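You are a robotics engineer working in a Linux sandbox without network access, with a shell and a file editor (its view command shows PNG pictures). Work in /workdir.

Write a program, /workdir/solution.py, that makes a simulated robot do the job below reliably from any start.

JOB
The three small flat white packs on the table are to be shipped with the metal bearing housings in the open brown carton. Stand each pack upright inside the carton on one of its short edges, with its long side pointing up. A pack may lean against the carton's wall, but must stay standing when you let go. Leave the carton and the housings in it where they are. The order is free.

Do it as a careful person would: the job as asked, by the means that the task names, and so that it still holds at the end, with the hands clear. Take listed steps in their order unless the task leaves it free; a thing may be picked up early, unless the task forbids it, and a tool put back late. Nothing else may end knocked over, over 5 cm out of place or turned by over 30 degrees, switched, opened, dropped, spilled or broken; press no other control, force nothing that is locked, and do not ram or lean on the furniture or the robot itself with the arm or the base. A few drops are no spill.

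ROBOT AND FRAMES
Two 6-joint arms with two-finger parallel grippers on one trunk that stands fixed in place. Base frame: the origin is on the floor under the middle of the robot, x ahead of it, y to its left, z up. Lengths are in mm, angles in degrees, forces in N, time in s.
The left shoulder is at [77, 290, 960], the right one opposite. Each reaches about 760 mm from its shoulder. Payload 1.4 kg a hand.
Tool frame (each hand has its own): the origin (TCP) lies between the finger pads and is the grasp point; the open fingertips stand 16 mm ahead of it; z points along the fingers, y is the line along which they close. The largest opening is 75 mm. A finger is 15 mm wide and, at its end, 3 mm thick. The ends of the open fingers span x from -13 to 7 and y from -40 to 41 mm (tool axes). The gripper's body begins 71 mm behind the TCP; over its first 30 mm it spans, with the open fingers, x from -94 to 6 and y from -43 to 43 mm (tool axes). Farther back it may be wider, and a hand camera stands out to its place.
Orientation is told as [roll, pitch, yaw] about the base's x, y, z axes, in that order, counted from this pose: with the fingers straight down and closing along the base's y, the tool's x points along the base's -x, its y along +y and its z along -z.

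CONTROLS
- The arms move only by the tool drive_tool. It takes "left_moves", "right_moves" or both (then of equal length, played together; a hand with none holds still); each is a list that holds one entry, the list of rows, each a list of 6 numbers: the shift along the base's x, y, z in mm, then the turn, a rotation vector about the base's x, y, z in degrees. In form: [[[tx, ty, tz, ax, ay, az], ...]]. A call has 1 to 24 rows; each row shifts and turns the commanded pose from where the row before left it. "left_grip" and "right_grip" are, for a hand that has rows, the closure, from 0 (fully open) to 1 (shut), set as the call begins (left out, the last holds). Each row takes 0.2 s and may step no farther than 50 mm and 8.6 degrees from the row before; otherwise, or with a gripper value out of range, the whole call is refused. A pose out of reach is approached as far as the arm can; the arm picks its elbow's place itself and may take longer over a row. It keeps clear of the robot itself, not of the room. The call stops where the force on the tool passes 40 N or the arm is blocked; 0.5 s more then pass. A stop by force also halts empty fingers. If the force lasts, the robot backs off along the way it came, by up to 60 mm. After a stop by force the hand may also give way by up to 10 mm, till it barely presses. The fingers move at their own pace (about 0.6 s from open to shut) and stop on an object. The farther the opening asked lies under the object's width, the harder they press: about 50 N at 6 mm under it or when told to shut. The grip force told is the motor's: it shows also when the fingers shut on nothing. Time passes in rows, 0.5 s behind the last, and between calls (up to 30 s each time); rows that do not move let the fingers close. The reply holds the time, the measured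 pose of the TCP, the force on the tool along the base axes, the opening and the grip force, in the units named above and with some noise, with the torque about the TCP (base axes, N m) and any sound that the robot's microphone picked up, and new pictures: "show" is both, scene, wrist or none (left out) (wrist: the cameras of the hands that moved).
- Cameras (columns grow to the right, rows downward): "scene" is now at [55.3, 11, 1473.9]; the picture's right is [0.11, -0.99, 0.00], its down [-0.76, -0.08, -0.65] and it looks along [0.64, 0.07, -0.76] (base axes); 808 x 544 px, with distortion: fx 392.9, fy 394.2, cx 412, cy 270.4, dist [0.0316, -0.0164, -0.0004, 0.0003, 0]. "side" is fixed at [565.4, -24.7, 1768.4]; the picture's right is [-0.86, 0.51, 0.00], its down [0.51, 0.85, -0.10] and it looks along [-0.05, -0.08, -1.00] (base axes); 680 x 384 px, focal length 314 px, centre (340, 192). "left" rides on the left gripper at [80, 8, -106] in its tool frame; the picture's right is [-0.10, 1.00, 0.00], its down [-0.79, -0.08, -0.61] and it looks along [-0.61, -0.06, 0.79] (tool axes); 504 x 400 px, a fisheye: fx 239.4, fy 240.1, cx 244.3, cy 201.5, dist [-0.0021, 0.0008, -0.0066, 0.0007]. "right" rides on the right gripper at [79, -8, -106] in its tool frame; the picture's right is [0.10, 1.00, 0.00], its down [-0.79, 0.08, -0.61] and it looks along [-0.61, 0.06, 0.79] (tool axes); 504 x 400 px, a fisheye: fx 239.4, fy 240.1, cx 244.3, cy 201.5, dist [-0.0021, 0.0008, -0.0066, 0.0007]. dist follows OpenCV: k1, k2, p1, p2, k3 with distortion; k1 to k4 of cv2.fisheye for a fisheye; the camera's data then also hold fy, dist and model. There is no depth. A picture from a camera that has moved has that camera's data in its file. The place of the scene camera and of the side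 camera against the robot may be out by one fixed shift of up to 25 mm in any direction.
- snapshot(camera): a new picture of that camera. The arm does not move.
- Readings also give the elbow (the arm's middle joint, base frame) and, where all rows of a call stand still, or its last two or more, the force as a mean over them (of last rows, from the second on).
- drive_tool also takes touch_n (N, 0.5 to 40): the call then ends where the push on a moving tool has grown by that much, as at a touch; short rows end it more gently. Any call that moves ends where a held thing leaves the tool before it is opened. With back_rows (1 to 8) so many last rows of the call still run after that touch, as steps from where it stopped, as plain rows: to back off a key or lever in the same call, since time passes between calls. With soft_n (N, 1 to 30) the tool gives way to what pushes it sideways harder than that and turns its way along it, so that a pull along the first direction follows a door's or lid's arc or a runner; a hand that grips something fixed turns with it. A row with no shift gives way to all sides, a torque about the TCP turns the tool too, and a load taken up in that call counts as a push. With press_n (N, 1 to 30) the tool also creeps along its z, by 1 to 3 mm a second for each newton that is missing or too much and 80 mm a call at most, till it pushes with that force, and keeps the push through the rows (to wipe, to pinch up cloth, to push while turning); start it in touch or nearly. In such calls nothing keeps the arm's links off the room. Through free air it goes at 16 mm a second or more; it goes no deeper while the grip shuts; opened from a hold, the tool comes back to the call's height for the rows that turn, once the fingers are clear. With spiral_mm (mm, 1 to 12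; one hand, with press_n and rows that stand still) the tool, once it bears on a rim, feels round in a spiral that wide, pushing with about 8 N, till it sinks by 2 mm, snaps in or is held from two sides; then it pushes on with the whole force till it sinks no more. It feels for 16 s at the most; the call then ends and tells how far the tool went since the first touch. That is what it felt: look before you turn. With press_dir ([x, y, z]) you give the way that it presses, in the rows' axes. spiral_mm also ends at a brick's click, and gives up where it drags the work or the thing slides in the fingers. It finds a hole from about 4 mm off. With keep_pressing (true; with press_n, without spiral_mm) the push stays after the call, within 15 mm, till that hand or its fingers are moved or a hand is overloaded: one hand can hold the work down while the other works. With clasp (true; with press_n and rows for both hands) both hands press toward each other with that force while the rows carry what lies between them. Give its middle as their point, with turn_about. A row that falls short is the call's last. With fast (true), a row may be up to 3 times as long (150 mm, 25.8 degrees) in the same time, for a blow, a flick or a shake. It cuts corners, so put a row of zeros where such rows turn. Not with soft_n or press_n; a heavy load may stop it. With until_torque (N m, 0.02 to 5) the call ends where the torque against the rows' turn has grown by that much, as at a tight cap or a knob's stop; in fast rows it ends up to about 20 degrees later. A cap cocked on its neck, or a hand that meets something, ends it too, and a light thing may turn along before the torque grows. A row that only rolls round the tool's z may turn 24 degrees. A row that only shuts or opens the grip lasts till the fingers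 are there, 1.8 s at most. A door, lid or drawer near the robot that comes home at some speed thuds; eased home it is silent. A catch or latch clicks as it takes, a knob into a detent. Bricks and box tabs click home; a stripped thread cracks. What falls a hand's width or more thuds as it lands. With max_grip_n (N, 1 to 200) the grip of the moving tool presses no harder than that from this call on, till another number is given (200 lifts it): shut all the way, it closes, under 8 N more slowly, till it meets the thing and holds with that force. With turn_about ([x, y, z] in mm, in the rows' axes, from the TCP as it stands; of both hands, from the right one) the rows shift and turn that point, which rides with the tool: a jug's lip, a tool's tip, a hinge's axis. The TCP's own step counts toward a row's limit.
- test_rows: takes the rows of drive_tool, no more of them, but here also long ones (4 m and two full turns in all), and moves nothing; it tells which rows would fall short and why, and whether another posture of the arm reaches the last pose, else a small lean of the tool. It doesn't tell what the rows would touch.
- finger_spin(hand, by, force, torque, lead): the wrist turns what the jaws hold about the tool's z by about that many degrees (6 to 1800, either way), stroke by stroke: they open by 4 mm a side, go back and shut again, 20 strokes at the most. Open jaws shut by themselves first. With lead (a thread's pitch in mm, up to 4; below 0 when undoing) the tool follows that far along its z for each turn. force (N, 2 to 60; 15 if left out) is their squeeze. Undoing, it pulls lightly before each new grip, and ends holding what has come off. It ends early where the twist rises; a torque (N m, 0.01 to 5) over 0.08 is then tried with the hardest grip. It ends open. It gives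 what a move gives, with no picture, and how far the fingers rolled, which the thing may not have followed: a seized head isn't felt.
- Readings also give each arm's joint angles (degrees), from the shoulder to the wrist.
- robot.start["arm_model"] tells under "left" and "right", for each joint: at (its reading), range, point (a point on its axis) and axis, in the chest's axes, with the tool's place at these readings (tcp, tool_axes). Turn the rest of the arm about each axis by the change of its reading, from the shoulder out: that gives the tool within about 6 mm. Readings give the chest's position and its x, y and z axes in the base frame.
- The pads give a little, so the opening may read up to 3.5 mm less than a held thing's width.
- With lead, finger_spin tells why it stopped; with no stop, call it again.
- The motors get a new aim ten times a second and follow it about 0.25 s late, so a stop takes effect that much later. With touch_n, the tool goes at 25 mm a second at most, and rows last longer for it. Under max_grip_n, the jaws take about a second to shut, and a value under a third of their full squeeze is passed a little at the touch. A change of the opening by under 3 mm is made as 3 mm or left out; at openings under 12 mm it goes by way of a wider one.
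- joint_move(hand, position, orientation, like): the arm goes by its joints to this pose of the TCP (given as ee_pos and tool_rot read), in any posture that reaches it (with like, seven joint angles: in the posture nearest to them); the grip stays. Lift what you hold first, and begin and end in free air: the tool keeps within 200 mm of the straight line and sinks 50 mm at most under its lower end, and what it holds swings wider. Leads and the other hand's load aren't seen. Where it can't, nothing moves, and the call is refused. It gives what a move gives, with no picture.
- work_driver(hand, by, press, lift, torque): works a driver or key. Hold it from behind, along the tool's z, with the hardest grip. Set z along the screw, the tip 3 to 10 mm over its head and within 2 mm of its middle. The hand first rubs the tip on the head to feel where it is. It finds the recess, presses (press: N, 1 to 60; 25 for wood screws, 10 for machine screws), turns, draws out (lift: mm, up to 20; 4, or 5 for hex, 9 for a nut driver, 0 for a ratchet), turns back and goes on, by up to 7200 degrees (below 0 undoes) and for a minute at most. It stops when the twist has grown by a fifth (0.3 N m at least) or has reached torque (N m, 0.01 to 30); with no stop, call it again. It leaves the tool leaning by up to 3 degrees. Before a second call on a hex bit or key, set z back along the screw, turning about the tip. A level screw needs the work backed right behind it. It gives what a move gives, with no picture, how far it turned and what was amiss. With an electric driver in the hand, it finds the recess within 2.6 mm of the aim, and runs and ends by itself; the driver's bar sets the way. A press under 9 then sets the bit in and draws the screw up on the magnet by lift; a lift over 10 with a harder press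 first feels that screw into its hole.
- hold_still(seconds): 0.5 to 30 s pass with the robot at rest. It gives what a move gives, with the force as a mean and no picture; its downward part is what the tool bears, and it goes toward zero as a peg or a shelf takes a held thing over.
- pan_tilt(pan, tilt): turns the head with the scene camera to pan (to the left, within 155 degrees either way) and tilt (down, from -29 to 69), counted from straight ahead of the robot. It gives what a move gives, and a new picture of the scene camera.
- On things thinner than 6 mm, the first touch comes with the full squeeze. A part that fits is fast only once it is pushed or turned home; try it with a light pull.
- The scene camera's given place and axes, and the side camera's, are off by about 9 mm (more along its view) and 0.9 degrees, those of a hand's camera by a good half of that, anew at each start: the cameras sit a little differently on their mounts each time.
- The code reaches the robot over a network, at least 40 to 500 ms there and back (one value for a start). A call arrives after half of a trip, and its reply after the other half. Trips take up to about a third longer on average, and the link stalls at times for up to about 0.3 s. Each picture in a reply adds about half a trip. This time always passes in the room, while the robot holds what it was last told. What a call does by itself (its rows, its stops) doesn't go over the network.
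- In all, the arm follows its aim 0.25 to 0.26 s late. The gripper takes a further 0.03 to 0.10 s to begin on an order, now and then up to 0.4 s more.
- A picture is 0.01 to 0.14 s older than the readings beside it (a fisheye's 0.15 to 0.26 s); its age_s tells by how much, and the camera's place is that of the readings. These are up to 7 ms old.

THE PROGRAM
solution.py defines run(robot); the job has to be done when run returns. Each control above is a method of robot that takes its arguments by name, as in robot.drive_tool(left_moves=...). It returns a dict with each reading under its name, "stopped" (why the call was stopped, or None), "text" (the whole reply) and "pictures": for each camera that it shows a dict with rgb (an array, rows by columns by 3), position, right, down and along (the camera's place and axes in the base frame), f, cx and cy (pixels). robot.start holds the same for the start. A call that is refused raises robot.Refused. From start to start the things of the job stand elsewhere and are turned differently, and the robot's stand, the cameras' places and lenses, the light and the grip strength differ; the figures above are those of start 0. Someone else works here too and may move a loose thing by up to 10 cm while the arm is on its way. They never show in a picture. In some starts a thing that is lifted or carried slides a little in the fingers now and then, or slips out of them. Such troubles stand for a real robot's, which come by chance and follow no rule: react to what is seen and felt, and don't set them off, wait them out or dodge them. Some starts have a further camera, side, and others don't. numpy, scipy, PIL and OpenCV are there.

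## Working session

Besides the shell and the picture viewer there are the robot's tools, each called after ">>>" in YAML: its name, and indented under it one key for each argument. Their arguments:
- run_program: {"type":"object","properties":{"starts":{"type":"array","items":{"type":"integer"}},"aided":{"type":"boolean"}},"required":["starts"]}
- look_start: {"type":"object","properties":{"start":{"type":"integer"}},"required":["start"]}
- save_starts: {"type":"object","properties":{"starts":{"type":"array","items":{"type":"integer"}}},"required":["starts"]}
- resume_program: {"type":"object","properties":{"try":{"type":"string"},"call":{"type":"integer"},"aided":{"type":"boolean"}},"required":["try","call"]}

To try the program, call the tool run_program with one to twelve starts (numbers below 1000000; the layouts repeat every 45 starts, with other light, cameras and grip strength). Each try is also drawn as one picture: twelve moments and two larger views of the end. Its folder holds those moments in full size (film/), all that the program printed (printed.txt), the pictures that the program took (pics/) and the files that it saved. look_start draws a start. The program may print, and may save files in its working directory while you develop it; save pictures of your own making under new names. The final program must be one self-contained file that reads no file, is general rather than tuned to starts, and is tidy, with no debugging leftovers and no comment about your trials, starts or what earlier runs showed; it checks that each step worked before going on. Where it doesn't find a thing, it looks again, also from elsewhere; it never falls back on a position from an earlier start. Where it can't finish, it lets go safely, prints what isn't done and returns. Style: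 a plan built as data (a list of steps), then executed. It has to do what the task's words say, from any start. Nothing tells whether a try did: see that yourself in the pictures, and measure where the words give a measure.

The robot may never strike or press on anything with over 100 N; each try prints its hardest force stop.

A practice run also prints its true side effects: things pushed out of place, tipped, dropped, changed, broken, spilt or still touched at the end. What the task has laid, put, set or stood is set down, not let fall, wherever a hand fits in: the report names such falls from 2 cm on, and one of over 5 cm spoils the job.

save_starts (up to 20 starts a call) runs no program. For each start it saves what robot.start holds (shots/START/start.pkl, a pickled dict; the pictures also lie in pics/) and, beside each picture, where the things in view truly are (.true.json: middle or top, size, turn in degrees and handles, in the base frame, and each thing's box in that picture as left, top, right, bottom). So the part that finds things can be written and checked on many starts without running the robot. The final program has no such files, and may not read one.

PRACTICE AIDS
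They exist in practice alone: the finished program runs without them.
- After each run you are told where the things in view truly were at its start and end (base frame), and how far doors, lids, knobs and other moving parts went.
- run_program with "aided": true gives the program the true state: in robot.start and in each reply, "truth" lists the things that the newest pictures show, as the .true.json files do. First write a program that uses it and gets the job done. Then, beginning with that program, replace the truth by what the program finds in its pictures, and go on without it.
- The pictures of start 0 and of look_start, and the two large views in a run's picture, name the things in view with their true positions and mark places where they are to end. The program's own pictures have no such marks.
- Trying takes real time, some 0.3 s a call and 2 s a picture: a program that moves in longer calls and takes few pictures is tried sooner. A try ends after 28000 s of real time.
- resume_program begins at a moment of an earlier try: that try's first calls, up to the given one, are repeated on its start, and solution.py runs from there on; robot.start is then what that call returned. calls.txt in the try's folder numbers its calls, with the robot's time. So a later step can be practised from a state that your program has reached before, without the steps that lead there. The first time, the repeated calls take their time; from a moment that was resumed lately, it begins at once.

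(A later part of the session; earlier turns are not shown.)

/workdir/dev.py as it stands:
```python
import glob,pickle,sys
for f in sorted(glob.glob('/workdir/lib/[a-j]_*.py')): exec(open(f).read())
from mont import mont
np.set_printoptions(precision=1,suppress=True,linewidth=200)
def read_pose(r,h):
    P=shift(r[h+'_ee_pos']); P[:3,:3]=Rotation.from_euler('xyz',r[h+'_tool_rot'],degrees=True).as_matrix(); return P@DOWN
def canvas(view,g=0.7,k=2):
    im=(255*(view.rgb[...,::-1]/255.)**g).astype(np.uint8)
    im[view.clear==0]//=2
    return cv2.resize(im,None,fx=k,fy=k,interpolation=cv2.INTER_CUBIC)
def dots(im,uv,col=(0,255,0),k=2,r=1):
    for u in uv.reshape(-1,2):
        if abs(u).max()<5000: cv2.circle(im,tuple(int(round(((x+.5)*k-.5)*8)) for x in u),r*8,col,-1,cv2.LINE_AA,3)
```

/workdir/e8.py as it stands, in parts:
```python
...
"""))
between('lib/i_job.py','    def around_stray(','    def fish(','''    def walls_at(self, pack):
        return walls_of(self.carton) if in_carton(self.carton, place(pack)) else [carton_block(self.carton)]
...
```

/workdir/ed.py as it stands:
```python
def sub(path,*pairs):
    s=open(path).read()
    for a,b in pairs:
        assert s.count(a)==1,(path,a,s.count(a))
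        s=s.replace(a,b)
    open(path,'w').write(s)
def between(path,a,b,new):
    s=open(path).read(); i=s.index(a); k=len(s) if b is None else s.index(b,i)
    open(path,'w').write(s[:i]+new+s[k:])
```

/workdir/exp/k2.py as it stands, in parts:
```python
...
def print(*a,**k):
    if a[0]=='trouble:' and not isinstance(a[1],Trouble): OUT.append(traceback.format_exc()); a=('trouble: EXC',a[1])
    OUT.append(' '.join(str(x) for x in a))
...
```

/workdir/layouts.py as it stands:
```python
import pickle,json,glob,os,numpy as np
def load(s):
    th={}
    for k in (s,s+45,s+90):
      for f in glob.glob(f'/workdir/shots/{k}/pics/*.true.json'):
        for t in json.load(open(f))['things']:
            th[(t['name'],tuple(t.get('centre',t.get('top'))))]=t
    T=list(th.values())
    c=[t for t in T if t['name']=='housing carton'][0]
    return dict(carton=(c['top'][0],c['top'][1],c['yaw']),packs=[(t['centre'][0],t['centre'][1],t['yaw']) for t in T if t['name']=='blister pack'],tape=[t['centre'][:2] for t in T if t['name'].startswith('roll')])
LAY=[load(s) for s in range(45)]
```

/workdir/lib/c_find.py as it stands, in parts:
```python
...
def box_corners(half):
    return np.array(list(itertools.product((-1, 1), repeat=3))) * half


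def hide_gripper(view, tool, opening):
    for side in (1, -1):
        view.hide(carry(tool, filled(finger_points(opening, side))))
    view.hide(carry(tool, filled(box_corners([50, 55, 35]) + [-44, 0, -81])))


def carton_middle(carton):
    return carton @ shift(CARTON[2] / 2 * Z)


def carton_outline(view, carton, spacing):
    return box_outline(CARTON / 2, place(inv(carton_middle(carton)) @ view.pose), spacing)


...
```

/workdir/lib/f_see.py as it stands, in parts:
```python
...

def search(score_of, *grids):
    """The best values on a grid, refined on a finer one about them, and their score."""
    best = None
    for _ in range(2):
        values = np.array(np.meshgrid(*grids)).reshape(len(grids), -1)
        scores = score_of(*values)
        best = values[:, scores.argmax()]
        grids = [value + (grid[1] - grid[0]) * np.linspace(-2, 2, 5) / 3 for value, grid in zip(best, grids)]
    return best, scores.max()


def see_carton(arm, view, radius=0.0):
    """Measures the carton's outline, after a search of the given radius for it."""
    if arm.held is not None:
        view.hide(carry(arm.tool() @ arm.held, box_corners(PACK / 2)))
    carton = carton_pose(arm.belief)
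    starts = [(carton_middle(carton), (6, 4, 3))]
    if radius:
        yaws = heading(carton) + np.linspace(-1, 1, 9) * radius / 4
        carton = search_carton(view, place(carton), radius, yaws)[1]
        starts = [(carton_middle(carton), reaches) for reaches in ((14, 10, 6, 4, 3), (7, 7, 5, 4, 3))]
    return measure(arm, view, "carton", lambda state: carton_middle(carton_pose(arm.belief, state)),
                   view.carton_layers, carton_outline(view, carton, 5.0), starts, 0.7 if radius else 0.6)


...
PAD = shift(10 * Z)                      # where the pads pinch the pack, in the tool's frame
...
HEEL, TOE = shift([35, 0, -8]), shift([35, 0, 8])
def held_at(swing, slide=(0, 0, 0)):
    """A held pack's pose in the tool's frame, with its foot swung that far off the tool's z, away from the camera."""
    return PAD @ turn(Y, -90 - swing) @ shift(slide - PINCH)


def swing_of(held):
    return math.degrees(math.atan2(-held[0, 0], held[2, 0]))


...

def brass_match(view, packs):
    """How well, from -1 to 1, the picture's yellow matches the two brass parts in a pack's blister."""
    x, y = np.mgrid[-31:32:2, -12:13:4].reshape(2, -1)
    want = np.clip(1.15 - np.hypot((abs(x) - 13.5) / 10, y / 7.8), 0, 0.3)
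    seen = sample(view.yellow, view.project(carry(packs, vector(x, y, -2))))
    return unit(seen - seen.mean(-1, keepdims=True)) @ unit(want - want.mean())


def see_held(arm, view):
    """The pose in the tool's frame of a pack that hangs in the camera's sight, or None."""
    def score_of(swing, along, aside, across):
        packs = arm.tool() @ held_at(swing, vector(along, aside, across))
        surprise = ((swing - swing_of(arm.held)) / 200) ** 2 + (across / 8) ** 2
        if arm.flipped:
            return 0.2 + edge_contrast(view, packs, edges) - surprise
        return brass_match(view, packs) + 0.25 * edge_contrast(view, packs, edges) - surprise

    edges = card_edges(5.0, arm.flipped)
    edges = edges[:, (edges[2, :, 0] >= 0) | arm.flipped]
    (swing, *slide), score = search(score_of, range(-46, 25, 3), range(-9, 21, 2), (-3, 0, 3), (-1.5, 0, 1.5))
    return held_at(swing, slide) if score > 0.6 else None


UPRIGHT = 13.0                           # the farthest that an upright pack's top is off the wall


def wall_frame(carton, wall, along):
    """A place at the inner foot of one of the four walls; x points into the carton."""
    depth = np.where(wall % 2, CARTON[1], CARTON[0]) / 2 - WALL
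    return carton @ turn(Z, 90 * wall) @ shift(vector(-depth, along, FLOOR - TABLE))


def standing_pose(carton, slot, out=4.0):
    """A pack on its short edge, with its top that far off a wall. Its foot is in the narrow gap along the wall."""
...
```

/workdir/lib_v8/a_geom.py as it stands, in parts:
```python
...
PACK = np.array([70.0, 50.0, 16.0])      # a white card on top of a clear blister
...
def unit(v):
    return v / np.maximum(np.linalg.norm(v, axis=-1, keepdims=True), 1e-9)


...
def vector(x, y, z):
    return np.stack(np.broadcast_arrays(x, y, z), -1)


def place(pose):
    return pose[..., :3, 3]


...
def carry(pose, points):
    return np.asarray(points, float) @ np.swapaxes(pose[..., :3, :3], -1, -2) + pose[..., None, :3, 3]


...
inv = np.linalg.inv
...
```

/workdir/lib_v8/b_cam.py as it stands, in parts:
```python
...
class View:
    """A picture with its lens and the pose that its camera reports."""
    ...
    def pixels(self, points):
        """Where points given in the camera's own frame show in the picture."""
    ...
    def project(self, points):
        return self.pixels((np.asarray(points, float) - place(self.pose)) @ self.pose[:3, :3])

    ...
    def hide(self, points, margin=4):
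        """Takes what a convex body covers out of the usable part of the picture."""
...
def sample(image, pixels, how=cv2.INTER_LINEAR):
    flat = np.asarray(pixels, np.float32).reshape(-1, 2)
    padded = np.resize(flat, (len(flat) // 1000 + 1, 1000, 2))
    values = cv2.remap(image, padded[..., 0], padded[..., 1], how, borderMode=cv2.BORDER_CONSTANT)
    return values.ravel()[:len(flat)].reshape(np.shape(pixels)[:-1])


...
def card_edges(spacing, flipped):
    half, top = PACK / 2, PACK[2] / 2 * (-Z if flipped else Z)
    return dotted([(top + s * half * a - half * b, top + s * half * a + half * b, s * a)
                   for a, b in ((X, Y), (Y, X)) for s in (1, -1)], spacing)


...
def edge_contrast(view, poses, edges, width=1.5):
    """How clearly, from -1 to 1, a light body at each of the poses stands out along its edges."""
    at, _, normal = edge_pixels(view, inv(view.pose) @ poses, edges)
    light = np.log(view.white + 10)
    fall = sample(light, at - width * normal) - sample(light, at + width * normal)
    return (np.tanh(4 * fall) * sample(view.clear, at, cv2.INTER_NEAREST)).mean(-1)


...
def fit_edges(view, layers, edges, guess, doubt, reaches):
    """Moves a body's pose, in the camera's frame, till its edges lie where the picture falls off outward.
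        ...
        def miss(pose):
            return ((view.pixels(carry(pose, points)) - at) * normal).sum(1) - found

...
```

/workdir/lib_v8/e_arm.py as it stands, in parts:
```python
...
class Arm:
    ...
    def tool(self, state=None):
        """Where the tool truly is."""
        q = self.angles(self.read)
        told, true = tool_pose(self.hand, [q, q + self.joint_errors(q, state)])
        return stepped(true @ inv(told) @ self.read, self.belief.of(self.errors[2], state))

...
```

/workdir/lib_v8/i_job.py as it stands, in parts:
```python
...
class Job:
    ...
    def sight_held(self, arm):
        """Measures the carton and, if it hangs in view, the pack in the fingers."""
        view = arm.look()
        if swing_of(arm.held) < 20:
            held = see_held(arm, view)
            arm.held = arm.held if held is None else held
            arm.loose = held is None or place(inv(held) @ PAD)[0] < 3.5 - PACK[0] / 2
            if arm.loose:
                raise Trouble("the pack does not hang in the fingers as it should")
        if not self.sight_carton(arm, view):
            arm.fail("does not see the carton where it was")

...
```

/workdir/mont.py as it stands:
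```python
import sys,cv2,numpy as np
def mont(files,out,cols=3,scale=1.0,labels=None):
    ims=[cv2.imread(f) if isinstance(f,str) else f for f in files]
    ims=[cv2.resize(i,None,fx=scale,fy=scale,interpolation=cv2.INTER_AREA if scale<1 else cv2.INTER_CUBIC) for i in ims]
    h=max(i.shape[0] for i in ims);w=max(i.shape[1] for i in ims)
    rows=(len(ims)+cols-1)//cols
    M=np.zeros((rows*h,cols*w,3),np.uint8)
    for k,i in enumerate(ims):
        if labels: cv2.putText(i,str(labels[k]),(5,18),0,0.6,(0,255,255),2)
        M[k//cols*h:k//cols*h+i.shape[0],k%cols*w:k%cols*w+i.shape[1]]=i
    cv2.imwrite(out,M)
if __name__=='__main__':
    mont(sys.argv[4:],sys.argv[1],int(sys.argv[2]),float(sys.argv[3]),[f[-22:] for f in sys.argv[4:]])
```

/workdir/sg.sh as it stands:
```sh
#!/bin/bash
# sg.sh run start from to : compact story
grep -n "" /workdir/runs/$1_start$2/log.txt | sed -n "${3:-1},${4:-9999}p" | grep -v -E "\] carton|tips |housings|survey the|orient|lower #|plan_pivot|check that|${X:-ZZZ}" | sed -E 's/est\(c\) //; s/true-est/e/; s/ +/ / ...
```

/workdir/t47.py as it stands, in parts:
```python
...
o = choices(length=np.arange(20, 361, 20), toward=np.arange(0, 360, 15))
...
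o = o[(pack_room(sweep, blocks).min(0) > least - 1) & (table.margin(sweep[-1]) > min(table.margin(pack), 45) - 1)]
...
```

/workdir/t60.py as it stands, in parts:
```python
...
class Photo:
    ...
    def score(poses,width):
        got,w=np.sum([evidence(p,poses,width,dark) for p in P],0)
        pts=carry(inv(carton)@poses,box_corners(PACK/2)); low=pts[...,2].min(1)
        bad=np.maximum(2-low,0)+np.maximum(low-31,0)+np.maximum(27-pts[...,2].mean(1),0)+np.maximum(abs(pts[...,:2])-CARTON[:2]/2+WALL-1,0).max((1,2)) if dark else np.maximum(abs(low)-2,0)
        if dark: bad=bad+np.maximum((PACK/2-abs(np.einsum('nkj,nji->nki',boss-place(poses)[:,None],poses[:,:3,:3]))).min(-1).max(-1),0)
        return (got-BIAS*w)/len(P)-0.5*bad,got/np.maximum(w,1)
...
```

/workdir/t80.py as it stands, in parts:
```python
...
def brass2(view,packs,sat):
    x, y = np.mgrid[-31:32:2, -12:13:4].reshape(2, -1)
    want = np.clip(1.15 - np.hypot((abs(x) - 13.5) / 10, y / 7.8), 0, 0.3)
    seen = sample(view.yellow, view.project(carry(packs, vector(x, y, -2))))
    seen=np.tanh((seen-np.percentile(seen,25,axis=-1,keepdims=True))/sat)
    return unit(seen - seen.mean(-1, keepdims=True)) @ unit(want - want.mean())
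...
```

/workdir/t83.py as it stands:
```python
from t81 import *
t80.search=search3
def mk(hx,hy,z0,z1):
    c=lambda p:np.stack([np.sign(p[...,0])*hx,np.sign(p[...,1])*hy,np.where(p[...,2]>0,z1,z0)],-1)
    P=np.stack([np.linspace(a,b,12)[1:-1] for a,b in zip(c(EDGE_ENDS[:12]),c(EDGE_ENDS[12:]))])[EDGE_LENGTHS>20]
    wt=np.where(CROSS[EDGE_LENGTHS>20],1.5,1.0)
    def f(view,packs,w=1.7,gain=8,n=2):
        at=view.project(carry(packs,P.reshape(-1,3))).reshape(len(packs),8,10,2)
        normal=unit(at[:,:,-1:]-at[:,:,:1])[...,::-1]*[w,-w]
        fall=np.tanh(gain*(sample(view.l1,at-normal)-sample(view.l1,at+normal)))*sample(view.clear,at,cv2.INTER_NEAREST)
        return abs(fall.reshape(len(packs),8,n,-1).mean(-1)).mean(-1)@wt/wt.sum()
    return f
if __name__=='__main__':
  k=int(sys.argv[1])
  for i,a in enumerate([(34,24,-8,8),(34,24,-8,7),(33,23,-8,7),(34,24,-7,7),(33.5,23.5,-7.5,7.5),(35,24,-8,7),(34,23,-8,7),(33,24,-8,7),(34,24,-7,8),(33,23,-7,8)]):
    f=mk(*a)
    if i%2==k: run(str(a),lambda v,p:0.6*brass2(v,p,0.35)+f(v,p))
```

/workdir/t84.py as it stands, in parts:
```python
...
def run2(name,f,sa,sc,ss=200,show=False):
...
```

```bash
cd /workdir && cat > t85.py <<'E'
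from t84 import *
k=int(sys.argv[1]); f=mk(34,24,-8,7)
e1 = card_edges(5.0, False); edges = e1[:, (e1[2, :, 0] >= 0)]
for i,(a,s,b,c,sa,sc,ss,E) in enumerate([(1,.5,.25,1,30,16,200,edges),(1,.35,.15,1,30,16,150,edges),(1,.35,.25,1,30,16,100,edges),(1,.35,.25,1,30,16,150,e1),(1.5,.35,.25,1,25,12,100,edges),(1,.25,.25,1,40,16,120,edges)]):
    if i%2==k:
        R=run2(str((a,s,b,c,sa,sc,ss,E is e1)),lambda v,p:a*brass2(v,p,s)+b*edge_contrast(v,p,E)+c*f(v,p),sa,sc,ss)
        e=abs(R-np.median(R,0)); print('   ',[(D[i]['name'][:3]+D[i]['name'][9:],*R[i,:2].round().tolist()) for i in np.argsort(-np.maximum(e[:,0]/1.3,e[:,1]))[:5]])
        if i==2: print([(d['name'][:3]+d['name'][9:],round(r[5]),round(place(inv(d['true'])@PAD)[0])) for d,r in zip(D,R) if r[5]<-31 or place(inv(d['true'])@PAD)[0]<-31])
E
(OMP_NUM_THREADS=1 timeout 570 python t85.py 0 > v/o0.txt &  OMP_NUM_THREADS=1 timeout 570 python t85.py 1 > v/o1.txt; wait); cat v/o0.txt v/o1.txt
```

```text
(1, 0.5, 0.25, 1, 30, 16, 200, False) 0.19s med [-0.5 -0.3  0.  -0.7] mad [0.9 1.2 0.6 1.3] p95 [3.4 4.1 1.9 5.6] max [21.6  9.   3.1  9.3] score [1.24, 1.41, 1.59] loose 12
    [('037100/55', -22.0, -9.0), ('037100/54', -13.0, 1.0), ('037165/13', 1.0, 5.0), ('02676/26', -1.0, -6.0), ('02676/28', -3.0, -6.0)]
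(1, 0.35, 0.25, 1, 30, 16, 100, False) 0.19s med [-0.5 -0.3 -0.  -0.8] mad [0.9 1.2 0.6 1.2] p95 [3.  4.  2.1 5.5] max [21.6  9.4  3.1  9.3] score [1.24, 1.4, 1.57] loose 12
    [('037100/55', -22.0, -10.0), ('02676/28', -3.0, -6.0), ('037165/13', 1.0, 5.0), ('02656/18', -7.0, -6.0), ('02676/26', -1.0, -6.0)]
[('02645/26', -32, -31), ('02645/27', -33, -31), ('02656/18', -34, -38), ('02656/19', -38, -38), ('02668/17', -33, -29), ('02668/26', -34, -31), ('02668/27', -33, -30), ('02668/28', -35, -31), ('02668/31', -35, -34), ('02676/14', -32, -32), ('02676/15', -32, -32), ('031103/19', -31, -32), ('031103/23', -30, -33), ('031103/24', -30, -33), ('031103/25', -30, -33), ('032140/0', -38, -40)]
(1.5, 0.35, 0.25, 1, 25, 12, 100, False) 0.19s med [-0.6 -0.2 -0.  -0.9] mad [0.9 1.3 0.6 1.2] p95 [3.5 4.2 2.  6.3] max [15.9  6.   3.  12.7] score [1.54, 1.72, 1.95] loose 11
    [('02661/25', -16.0, -4.0), ('037100/54', -9.0, 2.0), ('02656/18', -7.0, -6.0), ('02656/19', -6.0, -6.0), ('02676/26', -1.0, -6.0)]
(1, 0.35, 0.15, 1, 30, 16, 150, False) 0.19s med [-0.5 -0.3 -0.  -0.7] mad [0.9 1.3 0.6 1.3] p95 [3.4 4.1 1.9 6. ] max [8.5 6.2 2.9 8.5] score [1.26, 1.36, 1.53] loose 11
    [('037100/54', -9.0, 2.0), ('02676/27', -3.0, -6.0), ('037165/13', 1.0, 5.0), ('02656/18', -7.0, -6.0), ('02676/26', -1.0, -6.0)]
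(1, 0.35, 0.25, 1, 30, 16, 150, True) 0.20s med [-0.6 -0.4 -0.  -0.7] mad [0.9 1.3 0.5 1.2] p95 [3.  3.9 1.9 5.6] max [8.4 5.9 3.4 8. ] score [1.27, 1.41, 1.57] loose 12
    [('037100/54', -9.0, 2.0), ('037151/53', -4.0, 5.0), ('02676/28', -3.0, -6.0), ('02656/18', -7.0, -6.0), ('031101/11', -7.0, -3.0)]
(1, 0.25, 0.25, 1, 40, 16, 120, False) 0.19s med [-0.5 -0.2 -0.  -0.8] mad [0.9 1.3 0.6 1.3] p95 [3.  4.7 2.  5.8] max [21.9  9.6  3.1 12.4] score [1.24, 1.4, 1.55] loose 15
    [('037100/55', -22.0, -10.0), ('02661/25', -16.0, -3.0), ('037100/54', -10.0, 3.0), ('02676/27', -3.0, -6.0), ('02676/26', -1.0, -6.0)]
```

```bash
cd /workdir && python - <<'E'
from ed import *
between('lib/f_see.py','def search(score_of, *grids):','def see_carton(','''def search(score_of, *grids):
    """The best values on a grid, refined about the best few of its points, and their score."""
    def mesh(ranges):
        return np.array(np.meshgrid(*ranges)).reshape(len(grids), -1)

    values, steps = mesh(grids), mesh([(grid[1] - grid[0]) * np.arange(-1, 2) for grid in grids])
    for share in (0.5, 0.3, 0.2):
        values = (values[:, np.argsort(-score_of(*values))[:6], None] + share * steps[:, None]).reshape(len(grids), -1)
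    scores = score_of(*values)
    return values[:, scores.argmax()], scores.max()


''')
between('lib/f_see.py','def brass_match(view, packs):','UPRIGHT = 13.0','''def brass_match(view, packs):
    """How well, from -1 to 1, the picture's yellow matches the two brass parts in a pack's blister."""
    x, y = np.mgrid[-31:32:2, -12:13:4].reshape(2, -1)
    want = np.clip(1.15 - np.hypot((abs(x) - 13.5) / 10, y / 7.8), 0, 0.3)
    seen = sample(view.yellow, view.project(carry(packs, vector(x, y, -2))))
    seen = np.tanh((seen - np.percentile(seen, 25, axis=-1, keepdims=True)) / 0.35)
    return unit(seen - seen.mean(-1, keepdims=True)) @ unit(want - want.mean())


def blister_match(view, packs):
    """How clearly, from 0 to 1, the long edges of a pack's blister show, be they lighter or darker on either side."""
    rim = np.array([(34, 24, 0), (-34, 24, 0), (-34, -24, 0), (34, -24, 0)])
    lines = np.concatenate([np.linspace(rim, np.roll(rim, 1, 0), 12, axis=1)[:, 1:-1] + z * Z for z in (-8, 7)])
    at = view.project(carry(packs, lines.reshape(-1, 3))).reshape(-1, 16, 5, 2)
    across = unit(at[:, :, -1:] - at[:, :, :1])[..., ::-1] * [1.7, -1.7]
    light = np.log(cv2.GaussianBlur(view.rgb[..., 2], (0, 0), 1.0) + 12)
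    fall = np.tanh(8 * (sample(light, at - across) - sample(light, at + across)))
    return abs((fall * sample(view.clear, at, cv2.INTER_NEAREST)).mean(-1)) @ np.tile((3, 3, 2, 2), 4) / 40


def see_held(arm, view):
    """The pose in the tool's frame of a pack that hangs in the camera's sight, or None."""
    def score_of(swing, along, aside, across):
        packs = arm.tool() @ held_at(swing, vector(along, aside, across))
        surprise = ((swing - swing_of(arm.held)) / 150) ** 2 + ((along - 2) / 30) ** 2 + ((across + 1) / 16) ** 2
        card = edge_contrast(view, packs, card_edges(5.0, arm.flipped))
        return (card + 0.65 if arm.flipped else card / 4 + brass_match(view, packs) + blister_match(view, packs)) - surprise

    (swing, *slide), score = search(score_of, range(-46, 25, 3), range(-9, 21, 2), (-3, 0, 3), (-3, -1, 1))
    return held_at(swing, slide) if score > 1.0 else None


''')
sub('lib/i_job.py',("< 3.5 - PACK[0] / 2","< 3 - PACK[0] / 2"))
E
cat > t86.py <<'E'
from dev import *
import dev
SC=[0]; _s=search
def search2(*a):
    r=_s(*a); SC[0]=r; return r
dev.search=search2
D=pickle.load(open('v/held.pkl','rb')); R=[];F=[]
for n,d in enumerate(D):
    v=View(d['pic']); v.pose=d['cam']; hide_gripper(v,d['tool'],d['opening'])
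    ok=abs(place(inv(d['true'])@PAD)-[-28,0,5]).max()<14
    out=[]
    for fl in (False,True) if d['F'] and '166' not in d['name'] else (False,):
        see_held(types.SimpleNamespace(tool=lambda:d['tool'],held=held_at(swing_of(d['est'])+(6 if n%2 else -6)),flipped=fl),v); out.append(SC[0])
    (sw,*sl),s=out[0]; h=held_at(sw,sl)
    if s<1.15 or not ok: print(d['name'],ok,[(o[0],round(o[1],2)) for o in out],'old',round(swing_of(d['est'])),place(inv(d['est'])@PAD),'true dist',np.linalg.norm(place(inv(PAD)@d['true'])).round())
    else: R.append([sw-swing_of(d['true']),*place(inv(d['true']@HEEL)@h@HEEL),s])
R=np.array(R); print(len(R)); print(np.percentile(R,[0,2,25,50,75,98,100],axis=0))
for f in ('037_start151','037_start148','036_start47'):
  L=pickle.load(open(f'runs/{f}/log.pkl','rb')); o=[]
  for e in L:
    if e.get('held') is not None and swing_of(e['held'])>30:
        v=View(e['pic']); v.pose=e['cam']; hide_gripper(v,e['tool'],e['opening']); see_held(types.SimpleNamespace(tool=lambda:e['tool'],held=held_at(-10),flipped=False),v); o.append((round(SC[0][0][0]),round(float(SC[0][1]),2)))
  print(o[:10])
E
OMP_NUM_THREADS=1 python t86.py
```

```text
031_start90/34 False [(array([23.6,  1.6,  0. , -2. ]), np.float64(1.16))] old -25 [-20.6   0.    4.3] true dist 24.0
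036_start46/12 False [(array([26. ,  5. ,  2.4, -1. ]), np.float64(0.85)), (array([-34. ,   4.4,   0.6,  -1. ]), np.float64(1.0))] old -21 [-15.1   0.    4.4] true dist 26.0
036_start46/86 True [(array([-28. ,   3.8,  -1.5,  -1.2]), np.float64(1.11)), (array([-11.2,   3.4,   0. ,  -2.6]), np.float64(1.3))] old -21 [-17.3   0.    3. ] true dist 26.0
036_start46/87 True [(array([-16. ,   1. ,  -0.6,  -2. ]), np.float64(0.95)), (array([-11.5,   3.6,   0.9,  -2.4]), np.float64(1.29))] old -21 [-18.   0.   3.] true dist 25.0
036_start50/86 True [(array([21.5, -1.8, -3. ,  1.4]), np.float64(0.84)), (array([-5.5,  3. , -1.2, -2. ]), np.float64(1.5))] old -6 [-30.    1.    3.5] true dist 26.0
037_start141/32 False [(array([-32.8,   2.4,   0.9,  -0.8]), np.float64(1.63))] old -36 [-24.7  -1.    3. ] true dist 42.0
037_start173/58 True [(array([-17.5,   1.8,  -1.8,  -0.6]), np.float64(0.92)), (array([-14.2,   1. ,   0.6,  -1. ]), np.float64(1.44))] old -15 [-25.3   0.    3. ] true dist 25.0
037_start173/59 True [(array([-45.4,   9. ,   2.1,  -2.4]), np.float64(1.0)), (array([-15.1,   1.8,  -0.6,  -0.6]), np.float64(1.46))] old -15 [-25.3   0.    3. ] true dist 25.0
037_start97/56 True [(array([-49. ,   4. ,   1.5,  -0.6]), np.float64(1.06)), (array([-40. ,   2. ,   0. ,  -1.4]), np.float64(1.32))] old -41 [-25.3   0.    3. ] true dist 25.0
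037_start97/57 True [(array([-49. ,   3.6,   1.5,   0. ]), np.float64(1.13)), (array([-39.4,   1.6,   0. ,  -0.8]), np.float64(1.4))] old -39 [-24.7   0.    3. ] true dist 17.0
271
[[-31.  -13.6  -3.5 -20.6   1.2]
 [ -6.6  -5.   -2.3  -6.3   1.4]
 [ -1.5  -1.7  -0.6  -1.9   1.5]
 [ -0.5  -0.4  -0.1  -0.6   1.6]
 [  0.4   0.8   0.5   1.    1.6]
 [  2.5   3.9   2.    5.6   1.7]
 [  6.    6.1   2.3   7.7   1.8]]
[(25, 1.12), (-6, 1.08), (4, 1.11), (21, 1.18), (20, 1.1), (17, 1.18), (19, 1.16), (9, 1.03), (7, 1.09)]
[(26, 0.99), (22, 1.03), (24, 1.32), (22, 1.03), (18, 0.99)]
[(25, 1.18), (10, 1.2), (24, 1.13), (22, 1.21)]
```

```bash
cd /workdir && python - <<'E'
from ed import *
sub('lib/f_see.py',("card + 0.65 if","card + 0.8 if"),("if score > 1.0 else None","if score > 1.2 else None"))
E
X="\] pack 1" W=140 ./sg.sh 037 97 18 400 | head -70
```

```text
19:#34 turn pack upright left -9
22: pivot #42 n3 off [-5 4 -0] F [-7 2 -0] w 49.8
24:#48 stand pack in carton left cost=6 wall=3 along=0 tip=24 lean=6
35: standing 1.00 [3 -2 5] [-0 57 38] e [-2 -1 0 ] tilt 90
36:#75 draw pack nearer left 0
37: plan_drag cost=8 move=[-5 19 0 ] arm=left press=(cost=3 aside=-15 tilt=22 roll=-90 spot=0.0)
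40:#86 grip pack left 0
44:#100 turn pack upright left -34
47: pivot #108 n3 off [-5 3 -3] F [-2 1 0 ] w 49.8
49:#114 stand pack in carton left cost=16 wall=0 along=24 tip=6 lean=18
60: standing 0.95 0 [-97 24 38] e [7 -3 1 ] tilt 110
62: standing 0.99 0 [-97 24 38] e [7 -3 1 ] tilt 110
64: standing 0.99 0 [-97 24 38] e [7 -3 1 ] tilt 110
65: stray 6 n3 tilt 71 up 19 [-89 20 38] e [0 0 0] tilt 110
66:trouble: no pack is seen standing where it was put
71: stray 6 n4 tilt 71 up 19 [-89 21 39] e [0 -0 -0] tilt 110
75: stray 5 n4 tilt 70 up 20 [-89 22 38] e [0 -1 0] tilt 110
78: fishing left None
79: fishing right cost=20 face=0 end=0 tilt=128 lean=-14 twist=24 along=-23 opening=72
80:#161 pick up fallen pack right
81: fishing right cost=20 face=0 end=0 tilt=128 lean=-14 twist=24 along=-23 opening=72
83: stray 4 n5 tilt 70 up 20 [-90 22 38] e [1 -1 0] tilt 110
84: fishing right cost=21 face=0 end=0 tilt=128 lean=-14 twist=24 along=-23 opening=72
85: fish #167 n1 off [1 -0 0] F [-1 -1 -0] w 72
86: fish #171 n3 off [2 1 1] F [6 3 5] w 71.8
87: fish #173 n1 off [0 -0 -0] F [-5 -3 2] w 72
88:trouble: right hand missed fallen pack
93: stray 6 n4 tilt 70 up 21 [-89 23 40] e [1 0 -2] tilt 113
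97: stray 7 n4 tilt 69 up 21 [-89 23 38] e [2 0 -0] tilt 113
100: fishing left None
101: fishing right cost=27 face=0 end=0 tilt=128 lean=-14 twist=24 along=-23 opening=72
102: nudge left [25 -11 0 ] cost=6 yaw=330 tilt=28 lean=10 ahead=-2 aside=0
103: nudge right [25 -11 0 ] cost=6 yaw=90 tilt=40 lean=-20 ahead=-6 aside=0
104:#195 draw fallen pack into open left
105: nudge #198 n0 off [0 -1 -0] F [1 -0 0] w 0
110: stray 8 n4 tilt 23 up 67 [-75 22 34] e [0 2 -0] tilt 151
114: stray 4 n4 tilt 5 up 89 [-72 22 36] e [-2 2 -2] tilt 151
115: fishing left cost=10 face=0 end=0 tilt=32 lean=14 twist=0 along=11 opening=64
116: fishing right cost=18 face=0 end=0 tilt=32 lean=14 twist=0 along=11 opening=64
117:#217 pick up fallen pack left
118: fishing left cost=10 face=0 end=0 tilt=32 lean=14 twist=0 along=11 opening=64
120: stray 3 n5 tilt 7 up 88 [-71 22 37 ] e [-3 2 -3 ] tilt 151
121: fishing left cost=13 face=0 end=180 tilt=32 lean=14 twist=0 along=11 opening=64
122: fish #223 n1 off [0 -0 0] F [-4 3 0 ] w 64
123: fish #224 n0 off [-0 0 0] F [-0 0 1] w 64
124: fish #228 n3 off [1 -3 5] F [-1 -0 3] w 64
125:#230 lay pack down for left hand left left 3
126: plan_handover cost=0 pack=[400 -120 758]
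127: lay_down #235 n3 off [4 -4 6] F [-1 -0 4] w 47.6
128:#237 grip pack left 3
132:#249 turn pack upright left -34
136:#266 stand pack in carton left cost=19 wall=0 along=24 tip=6 lean=18
140:trouble: left hand does not see carton where it was
144:#273 turn pack upright left -34
145:#273 stand pack in carton left cost=18 wall=0 along=24 tip=6 lean=18
156: standing 0.72 0 [-97 24 38] e [0 -0 0 ] tilt 90
158: standing 1.00 [0 23 4 ] [-97 24 38] e [0 -0 0 ] tilt 90
159:#301 draw pack nearer left 0
160: plan_drag cost=11 move=[-60 103 0 ] arm=right press=(cost=2 aside=0 tilt=28 roll=0 spot=0.0)
163:#313 grip pack left 0
167:#329 turn pack upright left -3
170: pivot #337 n3 off [-5 3 -0] F [-1 0 -3 ] w 49.8
172:#342 stand pack in carton left cost=6 wall=1 along=0 tip=-24 lean=0
183: standing 1.00 [1 -1 4 ] [0 -57 38] e [2 -0 0 ] tilt 90
186: standing 1.00 [3 -5 6] [-2 57 38 ] e [0 -0 0 ] tilt 90
189: standing 0.90 [0 20 6 ] [-97 23 38 ] e [0 0 0 ] tilt 90
190:done ['[-97 23 38] 90', '[-2 56 38] 90', '[3 -57 38] 90']
```

```bash
cd /workdir && X="\] pack 1|nudge |plan_handover|plan_drag" W=140 ./sg.sh 037 148 18 700 | head -120
```

```text
21:#46 turn pack upright right -29
24: pivot #57 n3 off [-4 -2 -4 ] F [2 1 -1] w 49.6
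26:#60 stand pack in carton right cost=44 wall=2 along=-18 tip=-24 lean=18
27:trouble: pack does not hang in fingers as it should
31:#68 lay pack down for right hand right right 3
33:#75 grip pack right 3
37:#88 turn pack upright right -40
41:#102 stand pack in carton right cost=36 wall=1 along=-36 tip=12 lean=24
52: standing 0.87 [1 -35 6 ] [36 -57 38] e [-2 -1 0 ] tilt 90
53:#129 grip pack left 1
58:#150 turn pack upright left -17
61:trouble: pack does not hang in fingers as it should
65:#166 lay pack down for left hand left left 3
67:#173 grip pack left 3
71:#189 turn pack upright left -29
74: pivot #201 n3 off [-6 0 -2] F [3 -1 1] w 49.6
76:#206 stand pack in carton left cost=41 wall=0 along=24 tip=24 lean=18
87: standing 1.00 [0 40 0] [-97 24 38] e [-4 16 0] tilt 90
88:#236 draw pack nearer left 2
92:#247 grip pack left 2
96:#260 turn pack upright left -40
98: TEXT 261 stopped in row 6 (left hand): held thing left tool; commanded pose is now measured one [590.8, 204.4, 876] [1.2, -37.0, 7] [5.0
99:trouble: pack slipped out of fingers
102:#264 grip pack left 0
106:#279 turn pack upright left -42
109: pivot #287 n3 off [-6 2 -3] F [2 -1 1 ] w 49.6
110: pivot #291 n3 off [-4 0 -4] F [-7 3 -1 ] w 49.6
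112:#293 stand pack in carton left cost=34 wall=1 along=48 tip=-6 lean=26
116:trouble: left hand does not see carton where it was
120:#302 turn pack upright left -42
121:#302 stand pack in carton left cost=33 wall=1 along=48 tip=-6 lean=26
129:trouble: left hand cannot get pack down to carton's floor
133:#325 turn pack upright left -40
134:#325 stand pack in carton left cost=37 wall=1 along=36 tip=-12 lean=24
135: TEXT 326 heard: thud | stopped in row 15 (left hand): held thing left tool; commanded pose is now measured one [603.6, 110.1, 939] [-15
136:trouble: pack slipped out of fingers
141: stray 2 n4 tilt 58 up 32 [-74 9 57 ] e [1 -1 2 ] tilt 122
145: stray 3 n4 tilt 62 up 28 [-74 5 64] e [1 2 -5] tilt 122
148: fishing left None
149: fishing right None
152:#350 draw fallen pack into open left
158: stray 7 n4 tilt 40 up 65 [-62 -0 44] e [1 -0 -0] tilt 140
162: stray 8 n4 tilt 42 up 63 [-60 0 44] e [-0 -1 -0] tilt 140
163: fishing left None
164: fishing right None
167:#379 draw fallen pack into open left
175: stray 6 n4 tilt 34 up 74 [-61 0 41] e [0 -1 2] tilt 141
181: stray 8 n4 tilt 43 up 70 [-59 -0 47 ] e [-1 0 -3 ] tilt 141
182: fishing left None
183: fishing right None
186:#413 draw fallen pack into open left
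194: stray 9 n4 tilt 38 up 73 [-61 0 42 ] e [1 -1 1 ] tilt 143
200: stray 7 n4 tilt 38 up 72 [-59 0 42] e [-1 -0 0] tilt 143
203: standing 0.85 [1 -34 5] [35 -57 38 ] e [-1 -2 0 ] tilt 90
207: standing 0.95 [0 42 -0] [-97 40 38] e [-4 4 0 ] tilt 90
222: stray 8 n4 tilt 28 up 70 [-61 -0 41] e [0 -0 1] tilt 143
226: stray 8 n4 tilt 38 up 70 [-58 0 42] e [-1 -1 0] tilt 143
227: fishing left None
228: fishing right cost=21 face=0 end=0 tilt=32 lean=-14 twist=-24 along=0 opening=72
229:#477 pick up fallen pack right
230: fishing right cost=21 face=0 end=0 tilt=32 lean=-14 twist=-24 along=0 opening=72
232: stray 6 n5 tilt 37 up 70 [-58 0 41] e [-1 -1 1] tilt 143
233: fishing right cost=20 face=180 end=180 tilt=32 lean=-14 twist=-24 along=0 opening=72
234: fish #486 n3 off [-1 -2 -5] F [2 1 -1] w 71.7
235: fish #490 n3 off [2 -0 4] F [-5 -2 -0] w 71.7
236: fish #494 n3 off [1 0 3] F [-5 -3 0] w 71.7
237:trouble: right hand missed fallen pack
242: stray 8 n4 tilt 10 up 88 [-70 6 34] e [1 -0 1] tilt 169
246: stray 9 n4 tilt 20 up 70 [-70 9 31] e [1 -3 4] tilt 169
249: fishing left None
250: fishing right None
255:#518 draw fallen pack into open left
259: travel #540 n3 off [-2 3 -5] F [-0 -0 0] w 74.8
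262: stray 6 n4 tilt 31 up 59 [-55 8 29] e [0 -4 1] tilt 142
266: stray 7 n4 tilt 33 up 58 [-54 6 32] e [-0 -2 -1] tilt 142
267: fishing left None
268: fishing right None
271:#551 draw fallen pack into open left
272: travel #555 n3 off [-2 2 -5] F [1 -1 0] w 74.8
278: stray 8 n4 tilt 27 up 64 [-52 8 29] e [0 -3 2] tilt 153
282: stray 4 n4 tilt 45 up 47 [-53 5 37] e [2 0 -5] tilt 153
283: fishing left None
284: fishing right None
287:#578 draw fallen pack into open left
288: travel #582 n3 off [-5 3 -5] F [-3 0 0] w 75.1
294: stray 10 n4 tilt 19 up 83 [-43 12 32] e [0 0 3] tilt 169
298: stray 11 n4 tilt 4 up 86 [-42 12 37] e [-0 0 -1] tilt 169
301: standing 0.78 0 [34 -57 38 ] e [0 -2 0 ] tilt 90
303: standing 0.71 0 [34 -57 38 ] e [0 -2 0 ] tilt 90
304: travel #622 n3 off [-0 0 -6] F [-8 -6 -4] w 75.1
306: standing 0.74 0 [34 -57 38 ] e [0 -2 0 ] tilt 90
307: stray 5 n3 tilt 89 up 1 [34 -59 37] e [0 -0 0] tilt 90
310: standing 0.95 [0 43 -1] [-97 42 38 ] e [-4 0 0 ] tilt 90
323: stray 12 n4 tilt 9 up 87 [-43 15 34] e [0 -2 1] tilt 169
327: stray 12 n4 tilt 4 up 87 [-42 13 37] e [0 -0 -1] tilt 169
328: fishing left cost=13 face=0 end=0 tilt=40 lean=0 twist=12 along=-23 opening=72
329: fishing right None
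330:#651 pick up fallen pack left
331: fishing left cost=13 face=0 end=0 tilt=40 lean=0 twist=12 along=-23 opening=72
333: stray 10 n5 tilt 4 up 87 [-42 13 37] e [0 -0 -1] tilt 169
334: fishing left cost=13 face=0 end=0 tilt=40 lean=0 twist=12 along=-23 opening=72
335: fish #659 n3 off [-1 1 -3] F [-4 2 -1] w 71.7
336: fish #663 n3 off [-1 1 -5 ] F [-2 0 0] w 71.7
337: fish #667 n3 off [1 2 -4] F [1 -1 -0] w 71.7
338:#669 lay pack down for left hand left left 3
340: lay_down #674 n3 off [3 -0 5] F [1 0 4] w 49.6
341:#676 grip pack left 3
345:#692 turn pack upright left -31
348: pivot #701 n3 off [-6 2 -1] F [-0 0 -1 ] w 49.6
350:#707 stand pack in carton left cost=29 wall=1 along=36 tip=-12 lean=20
354:trouble: left hand does not see carton where it was
358:#715 turn pack upright left -31
359:#715 stand pack in carton left cost=27 wall=1 along=36 tip=-12 lean=20
370: standing 0.57 0 [-36 -57 38] e [47 -0 -10 ] tilt 90
372: standing 0.78 0 [-36 -57 38] e [47 -0 -10 ] tilt 90
374: standing 0.77 0 [-36 -57 38] e [47 -0 -10 ] tilt 90
375: stray 3 n3 tilt 42 up 49 [-12 -35 62 ] e [23 -22 -34 ] tilt 90
376:trouble: no pack is seen standing where it was put
381: stray 3 n4 tilt 89 up 1 [78 -57 37] e [-3 -1 0] tilt 90
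385: stray 4 n4 tilt 89 up 1 [78 -57 37] e [-3 -1 0] tilt 90
```

```bash
cd /workdir && sed -n '350,371p' runs/037_start148/log.txt | cut -c1-210; sed -n '76,87p' runs/037_start148/log.txt | cut -c1-210; sed -n '49,60p' runs/037_start97/log.txt | cut -c1-210; python -c "
from layouts import LAY
print(LAY[13]); print(LAY[7])"; ls runs/037_start148/pics | tail -3;  ls runs/037_start148/pics | wc -l
```

```text
#707 t1303.5 stand the pack in the carton left cost=29.1 wall=1.0 along=36.0 tip=-12.0 lean=20.0 rest=11.0 drop=26.0 arch=10.0 slope=0.0 inward=14.0 hand=left
  [153] carton 0.00  [628.   12.7 -87.9] swing -37.0 pinch [-22.7  -1.    3. ] est(c) [-49.2 -43.2 167.5] true-est [ 1.2  1.4 -0.5] tilt 85
  [153] carton 0.00 (20,) [628.   12.7 -87.9] swing -37.0 pinch [-22.7  -1.    3. ] est(c) [-49.2 -43.2 167.5] true-est [ 1.2  1.4 -0.5] tilt 85
  [153] carton 0.00 (50,) [628.   12.7 -87.9] swing -37.0 pinch [-22.7  -1.    3. ] est(c) [-49.2 -43.2 167.5] true-est [ 1.2  1.4 -0.5] tilt 85
trouble: the left hand does not see the carton where it was
#709 t1305.8 survey the table
  [154] carton 0.92 (110,) [625.6  10.  -88.1] swing -37.0 pinch [-22.7  -1.    3. ] est(c) [ 26.8 -62.7 243.1] true-est [ 1.   0.6 -1.1] tilt 94
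  [155] carton 0.92 (25,) [625.7  12.8 -88.2] swing -37.0 pinch [-22.7  -1.    3. ] est(c) [-108.1 -126.1  202.2] true-est [ 0.  -0.7 -2.2] tilt 63
#715 t1317.9 turn the pack upright left -31
#715 t1317.9 stand the pack in the carton left cost=27.8 wall=1.0 along=36.0 tip=-12.0 lean=20.0 rest=11.0 drop=26.0 arch=10.0 slope=0.5 inward=14.0 hand=left
  [156] carton 0.89  [626.8  11.3 -88.2] swing -31.0 pinch [-26.  -1.   3.] est(c) [-60.8 -43.7 158.4] true-est [0.7 0.8 0.6] tilt 88 (was -37; 0.92)
    lower #721 n2 off [-0.   1.7  2.1] F [-5.7  0.3 -3.1] w 49.6
    lower #725 n3 off [-2.   0.7  2.3] F [-0.2 -0.3 -1.1] w 49.6
  [157] carton 0.94  [626.9  11.2 -88.1] swing -31.0 pinch [-26.  -1.   3.] est(c) [-48.2 -55.4  94.8] true-est [1.2 0.5 1.2] tilt 83
    lower #729 n2 off [ 1.9  2.2 -5.6] F [ 6.1 -3.2  1.5] w 49.6
    lower #732 n2 off [0.7 1.  1.7] F [-5.3  1.8  1. ] w 50.0
    lower #735 n2 off [ 2.1 -0.4  2.3] F [ 2.4 -0.8  0.7] w 49.6
    lower #737 n1 off [2.4 3.  6.1] F [ 0.4 -1.3  0.7] w 49.6
#740 t1357.1 check that the pack stands cost=27.8 wall=1.0 along=36.0 tip=-12.0 lean=20.0 rest=11.0 drop=26.0 arch=10.0 slope=0.5 inward=14.0 hand=left out=4.0 found=1.0 checked=0.0
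  [158] carton 0.88  [627.   11.6 -88.1]
  standing 0.57 0.0  est(c) [-36. -57.  38.] true-est [ 47.   -0.9 -10. ] tilt 90
  [159] carton 0.97  [627.   11.6 -88.1]
#206 t325.4 stand the pack in the carton left cost=41.0 wall=0.0 along=24.0 tip=24.0 lean=18.0 rest=11.0 drop=35.0 arch=0.0 slope=1.0 inward=14.0 hand=left
  [37] carton 0.91  [636.1   7.9 -91.2] swing -29.0 pinch [-25.3   0.    3. ] est(c) [-75.7 -36.7 168.8] true-est [-2.3 -1.3  1.2] tilt 100 (was -29; 0.93)
    lower #213 n2 off [ 2.5 -0.2 -0.9] F [-4.3  2.2 -1.3] w 49.6
    lower #217 n3 off [ 1.5  0.5 -0.9] F [ 1.9 -1.3  0. ] w 49.6
  [38] carton 0.83  [637.6   6.8 -91.3] swing -29.0 pinch [-25.3   0.    3. ] est(c) [-89.8  -2.   95.2] true-est [-2.2 -0.   0.8] tilt 100
    lower #221 n2 off [-0.5 -0.5 -2.8] F [ 3.3 -1.6 -0.9] w 49.6
    lower #224 n2 off [ 0.7 -0.1 -0.8] F [ 0.9 -1.6  0.4] w 49.6
    lower #227 n2 off [-1.7  0.9 -0.8] F [ 2.3 -2.3 -1.2] w 49.6
    lower #228 n0 off [-0.7 -0.1 -1.3] F [-3.7  1.  -0.6] w 49.6
#231 t359.7 check that the pack stands cost=41.0 wall=0.0 along=24.0 tip=24.0 lean=18.0 rest=11.0 drop=35.0 arch=0.0 slope=1.0 inward=14.0 hand=left out=4.0 found=1.0 checked=0.0
  [39] carton 1.00  [639.    5.7 -91.8]
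  standing 1.00 [ 0.  40.   0.7]  est(c) [-97.  24.  38.] true-est [-4. 16.  0.] tilt 90
#114 t194.2 stand the pack in the carton left cost=16.7 wall=0.0 along=24.0 tip=6.0 lean=18.0 rest=16.0 drop=0.0 arch=10.0 slope=0.0 inward=14.0 hand=left
  [22] carton 1.00  [625.4  23.2 -23.2] swing -36.0 pinch [-20.7   0.    3.5] est(c) [-84.   13.1 166.2] true-est [ 0.5 -0.7 -1.2] tilt 98 (was -35; 0.94)
    lower #117 n1 off [-1.4 -1.   0.1] F [-6.5  3.  -2.4] w 49.8
    lower #120 n2 off [ 0.6 -1.   1.3] F [ 3.9 -1.5  0.7] w 49.8
  [23] carton 0.97  [625.4  23.1 -23.2] swing -36.0 pinch [-20.7   0.    3.5] est(c) [-88.6  20.6  90.6] true-est [ 0.7 -0.3 -0.6] tilt 103
    lower #124 n2 off [ 2.1 -1.6  0.6] F [-6.2  2.6 -0.5] w 49.8
    lower #127 n2 off [ 2.4 -1.5 -0.8] F [ 6.2 -3.4 -0.2] w 49.8
    lower #130 n2 off [ 0.3  0.4 -3. ] F [-1.8  0.9 -1.1] w 49.8
    lower #132 n1 off [ 0.4 -2.4  3.7] F [-0.8  0.6  0.3] w 49.8
#135 t220.6 check that the pack stands cost=16.7 wall=0.0 along=24.0 tip=6.0 lean=18.0 rest=16.0 drop=0.0 arch=10.0 slope=0.0 inward=14.0 hand=left out=4.0 found=1.0 checked=0.0
  [24] carton 0.74  [625.3  22.9 -23.1]
  standing 0.95 0.0  est(c) [-97.  24.  38.] true-est [ 7.8 -3.2  1. ] tilt 110
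{'carton': (625.0, 22.0, -89.0), 'packs': [(413.0, -135.0, -59.0), (687.0, 193.0, 20.0), (535.0, 326.0, 98.0)], 'tape': [[460.0, 425.0]]}
{'carton': (623.0, 28.0, -23.0), 'packs': [(600.0, -212.0, -3.0), (650.0, 217.0, 38.0), (535.0, 241.0, 37.0)], 'tape': [[492.0, 375.0]]}
927_left.png
930_scene.json
930_scene.png
446
```

```bash
cd /workdir && cat > t87.py <<'E'
from dev import *
import re
ims=[]
for f in sorted(glob.glob('runs/03[5-7]*/log.txt')):
    T=open(f).read().split('\n'); idx=[]
    for n,l in enumerate(T):
        if 'does not see the carton where' in l:
            m=re.search(r'\[(\d+)\] carton',T[n-1]); idx.append(int(m.group(1)))
    idx=[i for i in idx if i<110]
    if not idx: continue
    L=pickle.load(open(f[:-3]+'pkl','rb'))
    for i in idx:
        e=L[i]; v=View(e['pic']); v.pose=e['cam']; hide_gripper(v,e['tool'],e['opening']); v.hide(carry(e['tool']@e['held'],box_corners(PACK/2)))
        ed=carton_outline(v,e['carton'],5.0); C=carton_middle(e['carton'])
        fit=fit_edges(v,v.carton_layers,ed,inv(v.pose)@C,np.diag(np.square([2,2,2,.5,.5,.8])),(6,4,3))
        im=canvas(v,g=0.6,k=1); at=v.project(carry(C,ed[0])); dots(im,at,k=1); ok=fit.miss(fit.pose)!=0; dots(im,v.pixels(carry(fit.pose,ed[0]))[ok],(0,0,255),k=1)
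        print(f,i,fit.share,ok.sum(),len(ok),(sample(v.clear,at,cv2.INTER_NEAREST)>0).sum()); ims.append(im)
ims+=[ims[0]*0]*(-len(ims)%3)
cv2.imwrite('v/a.png',np.vstack([np.hstack(ims[i:i+3]) for i in range(0,len(ims),3)]))
E
python t87.py
```

```text
runs/037_start141/log.txt 32 0.1069182389937107 17 188 160
runs/037_start148/log.txt 51 0.3181818181818182 42 188 137
runs/037_start97/log.txt 57 0.42857142857142855 54 188 132
```

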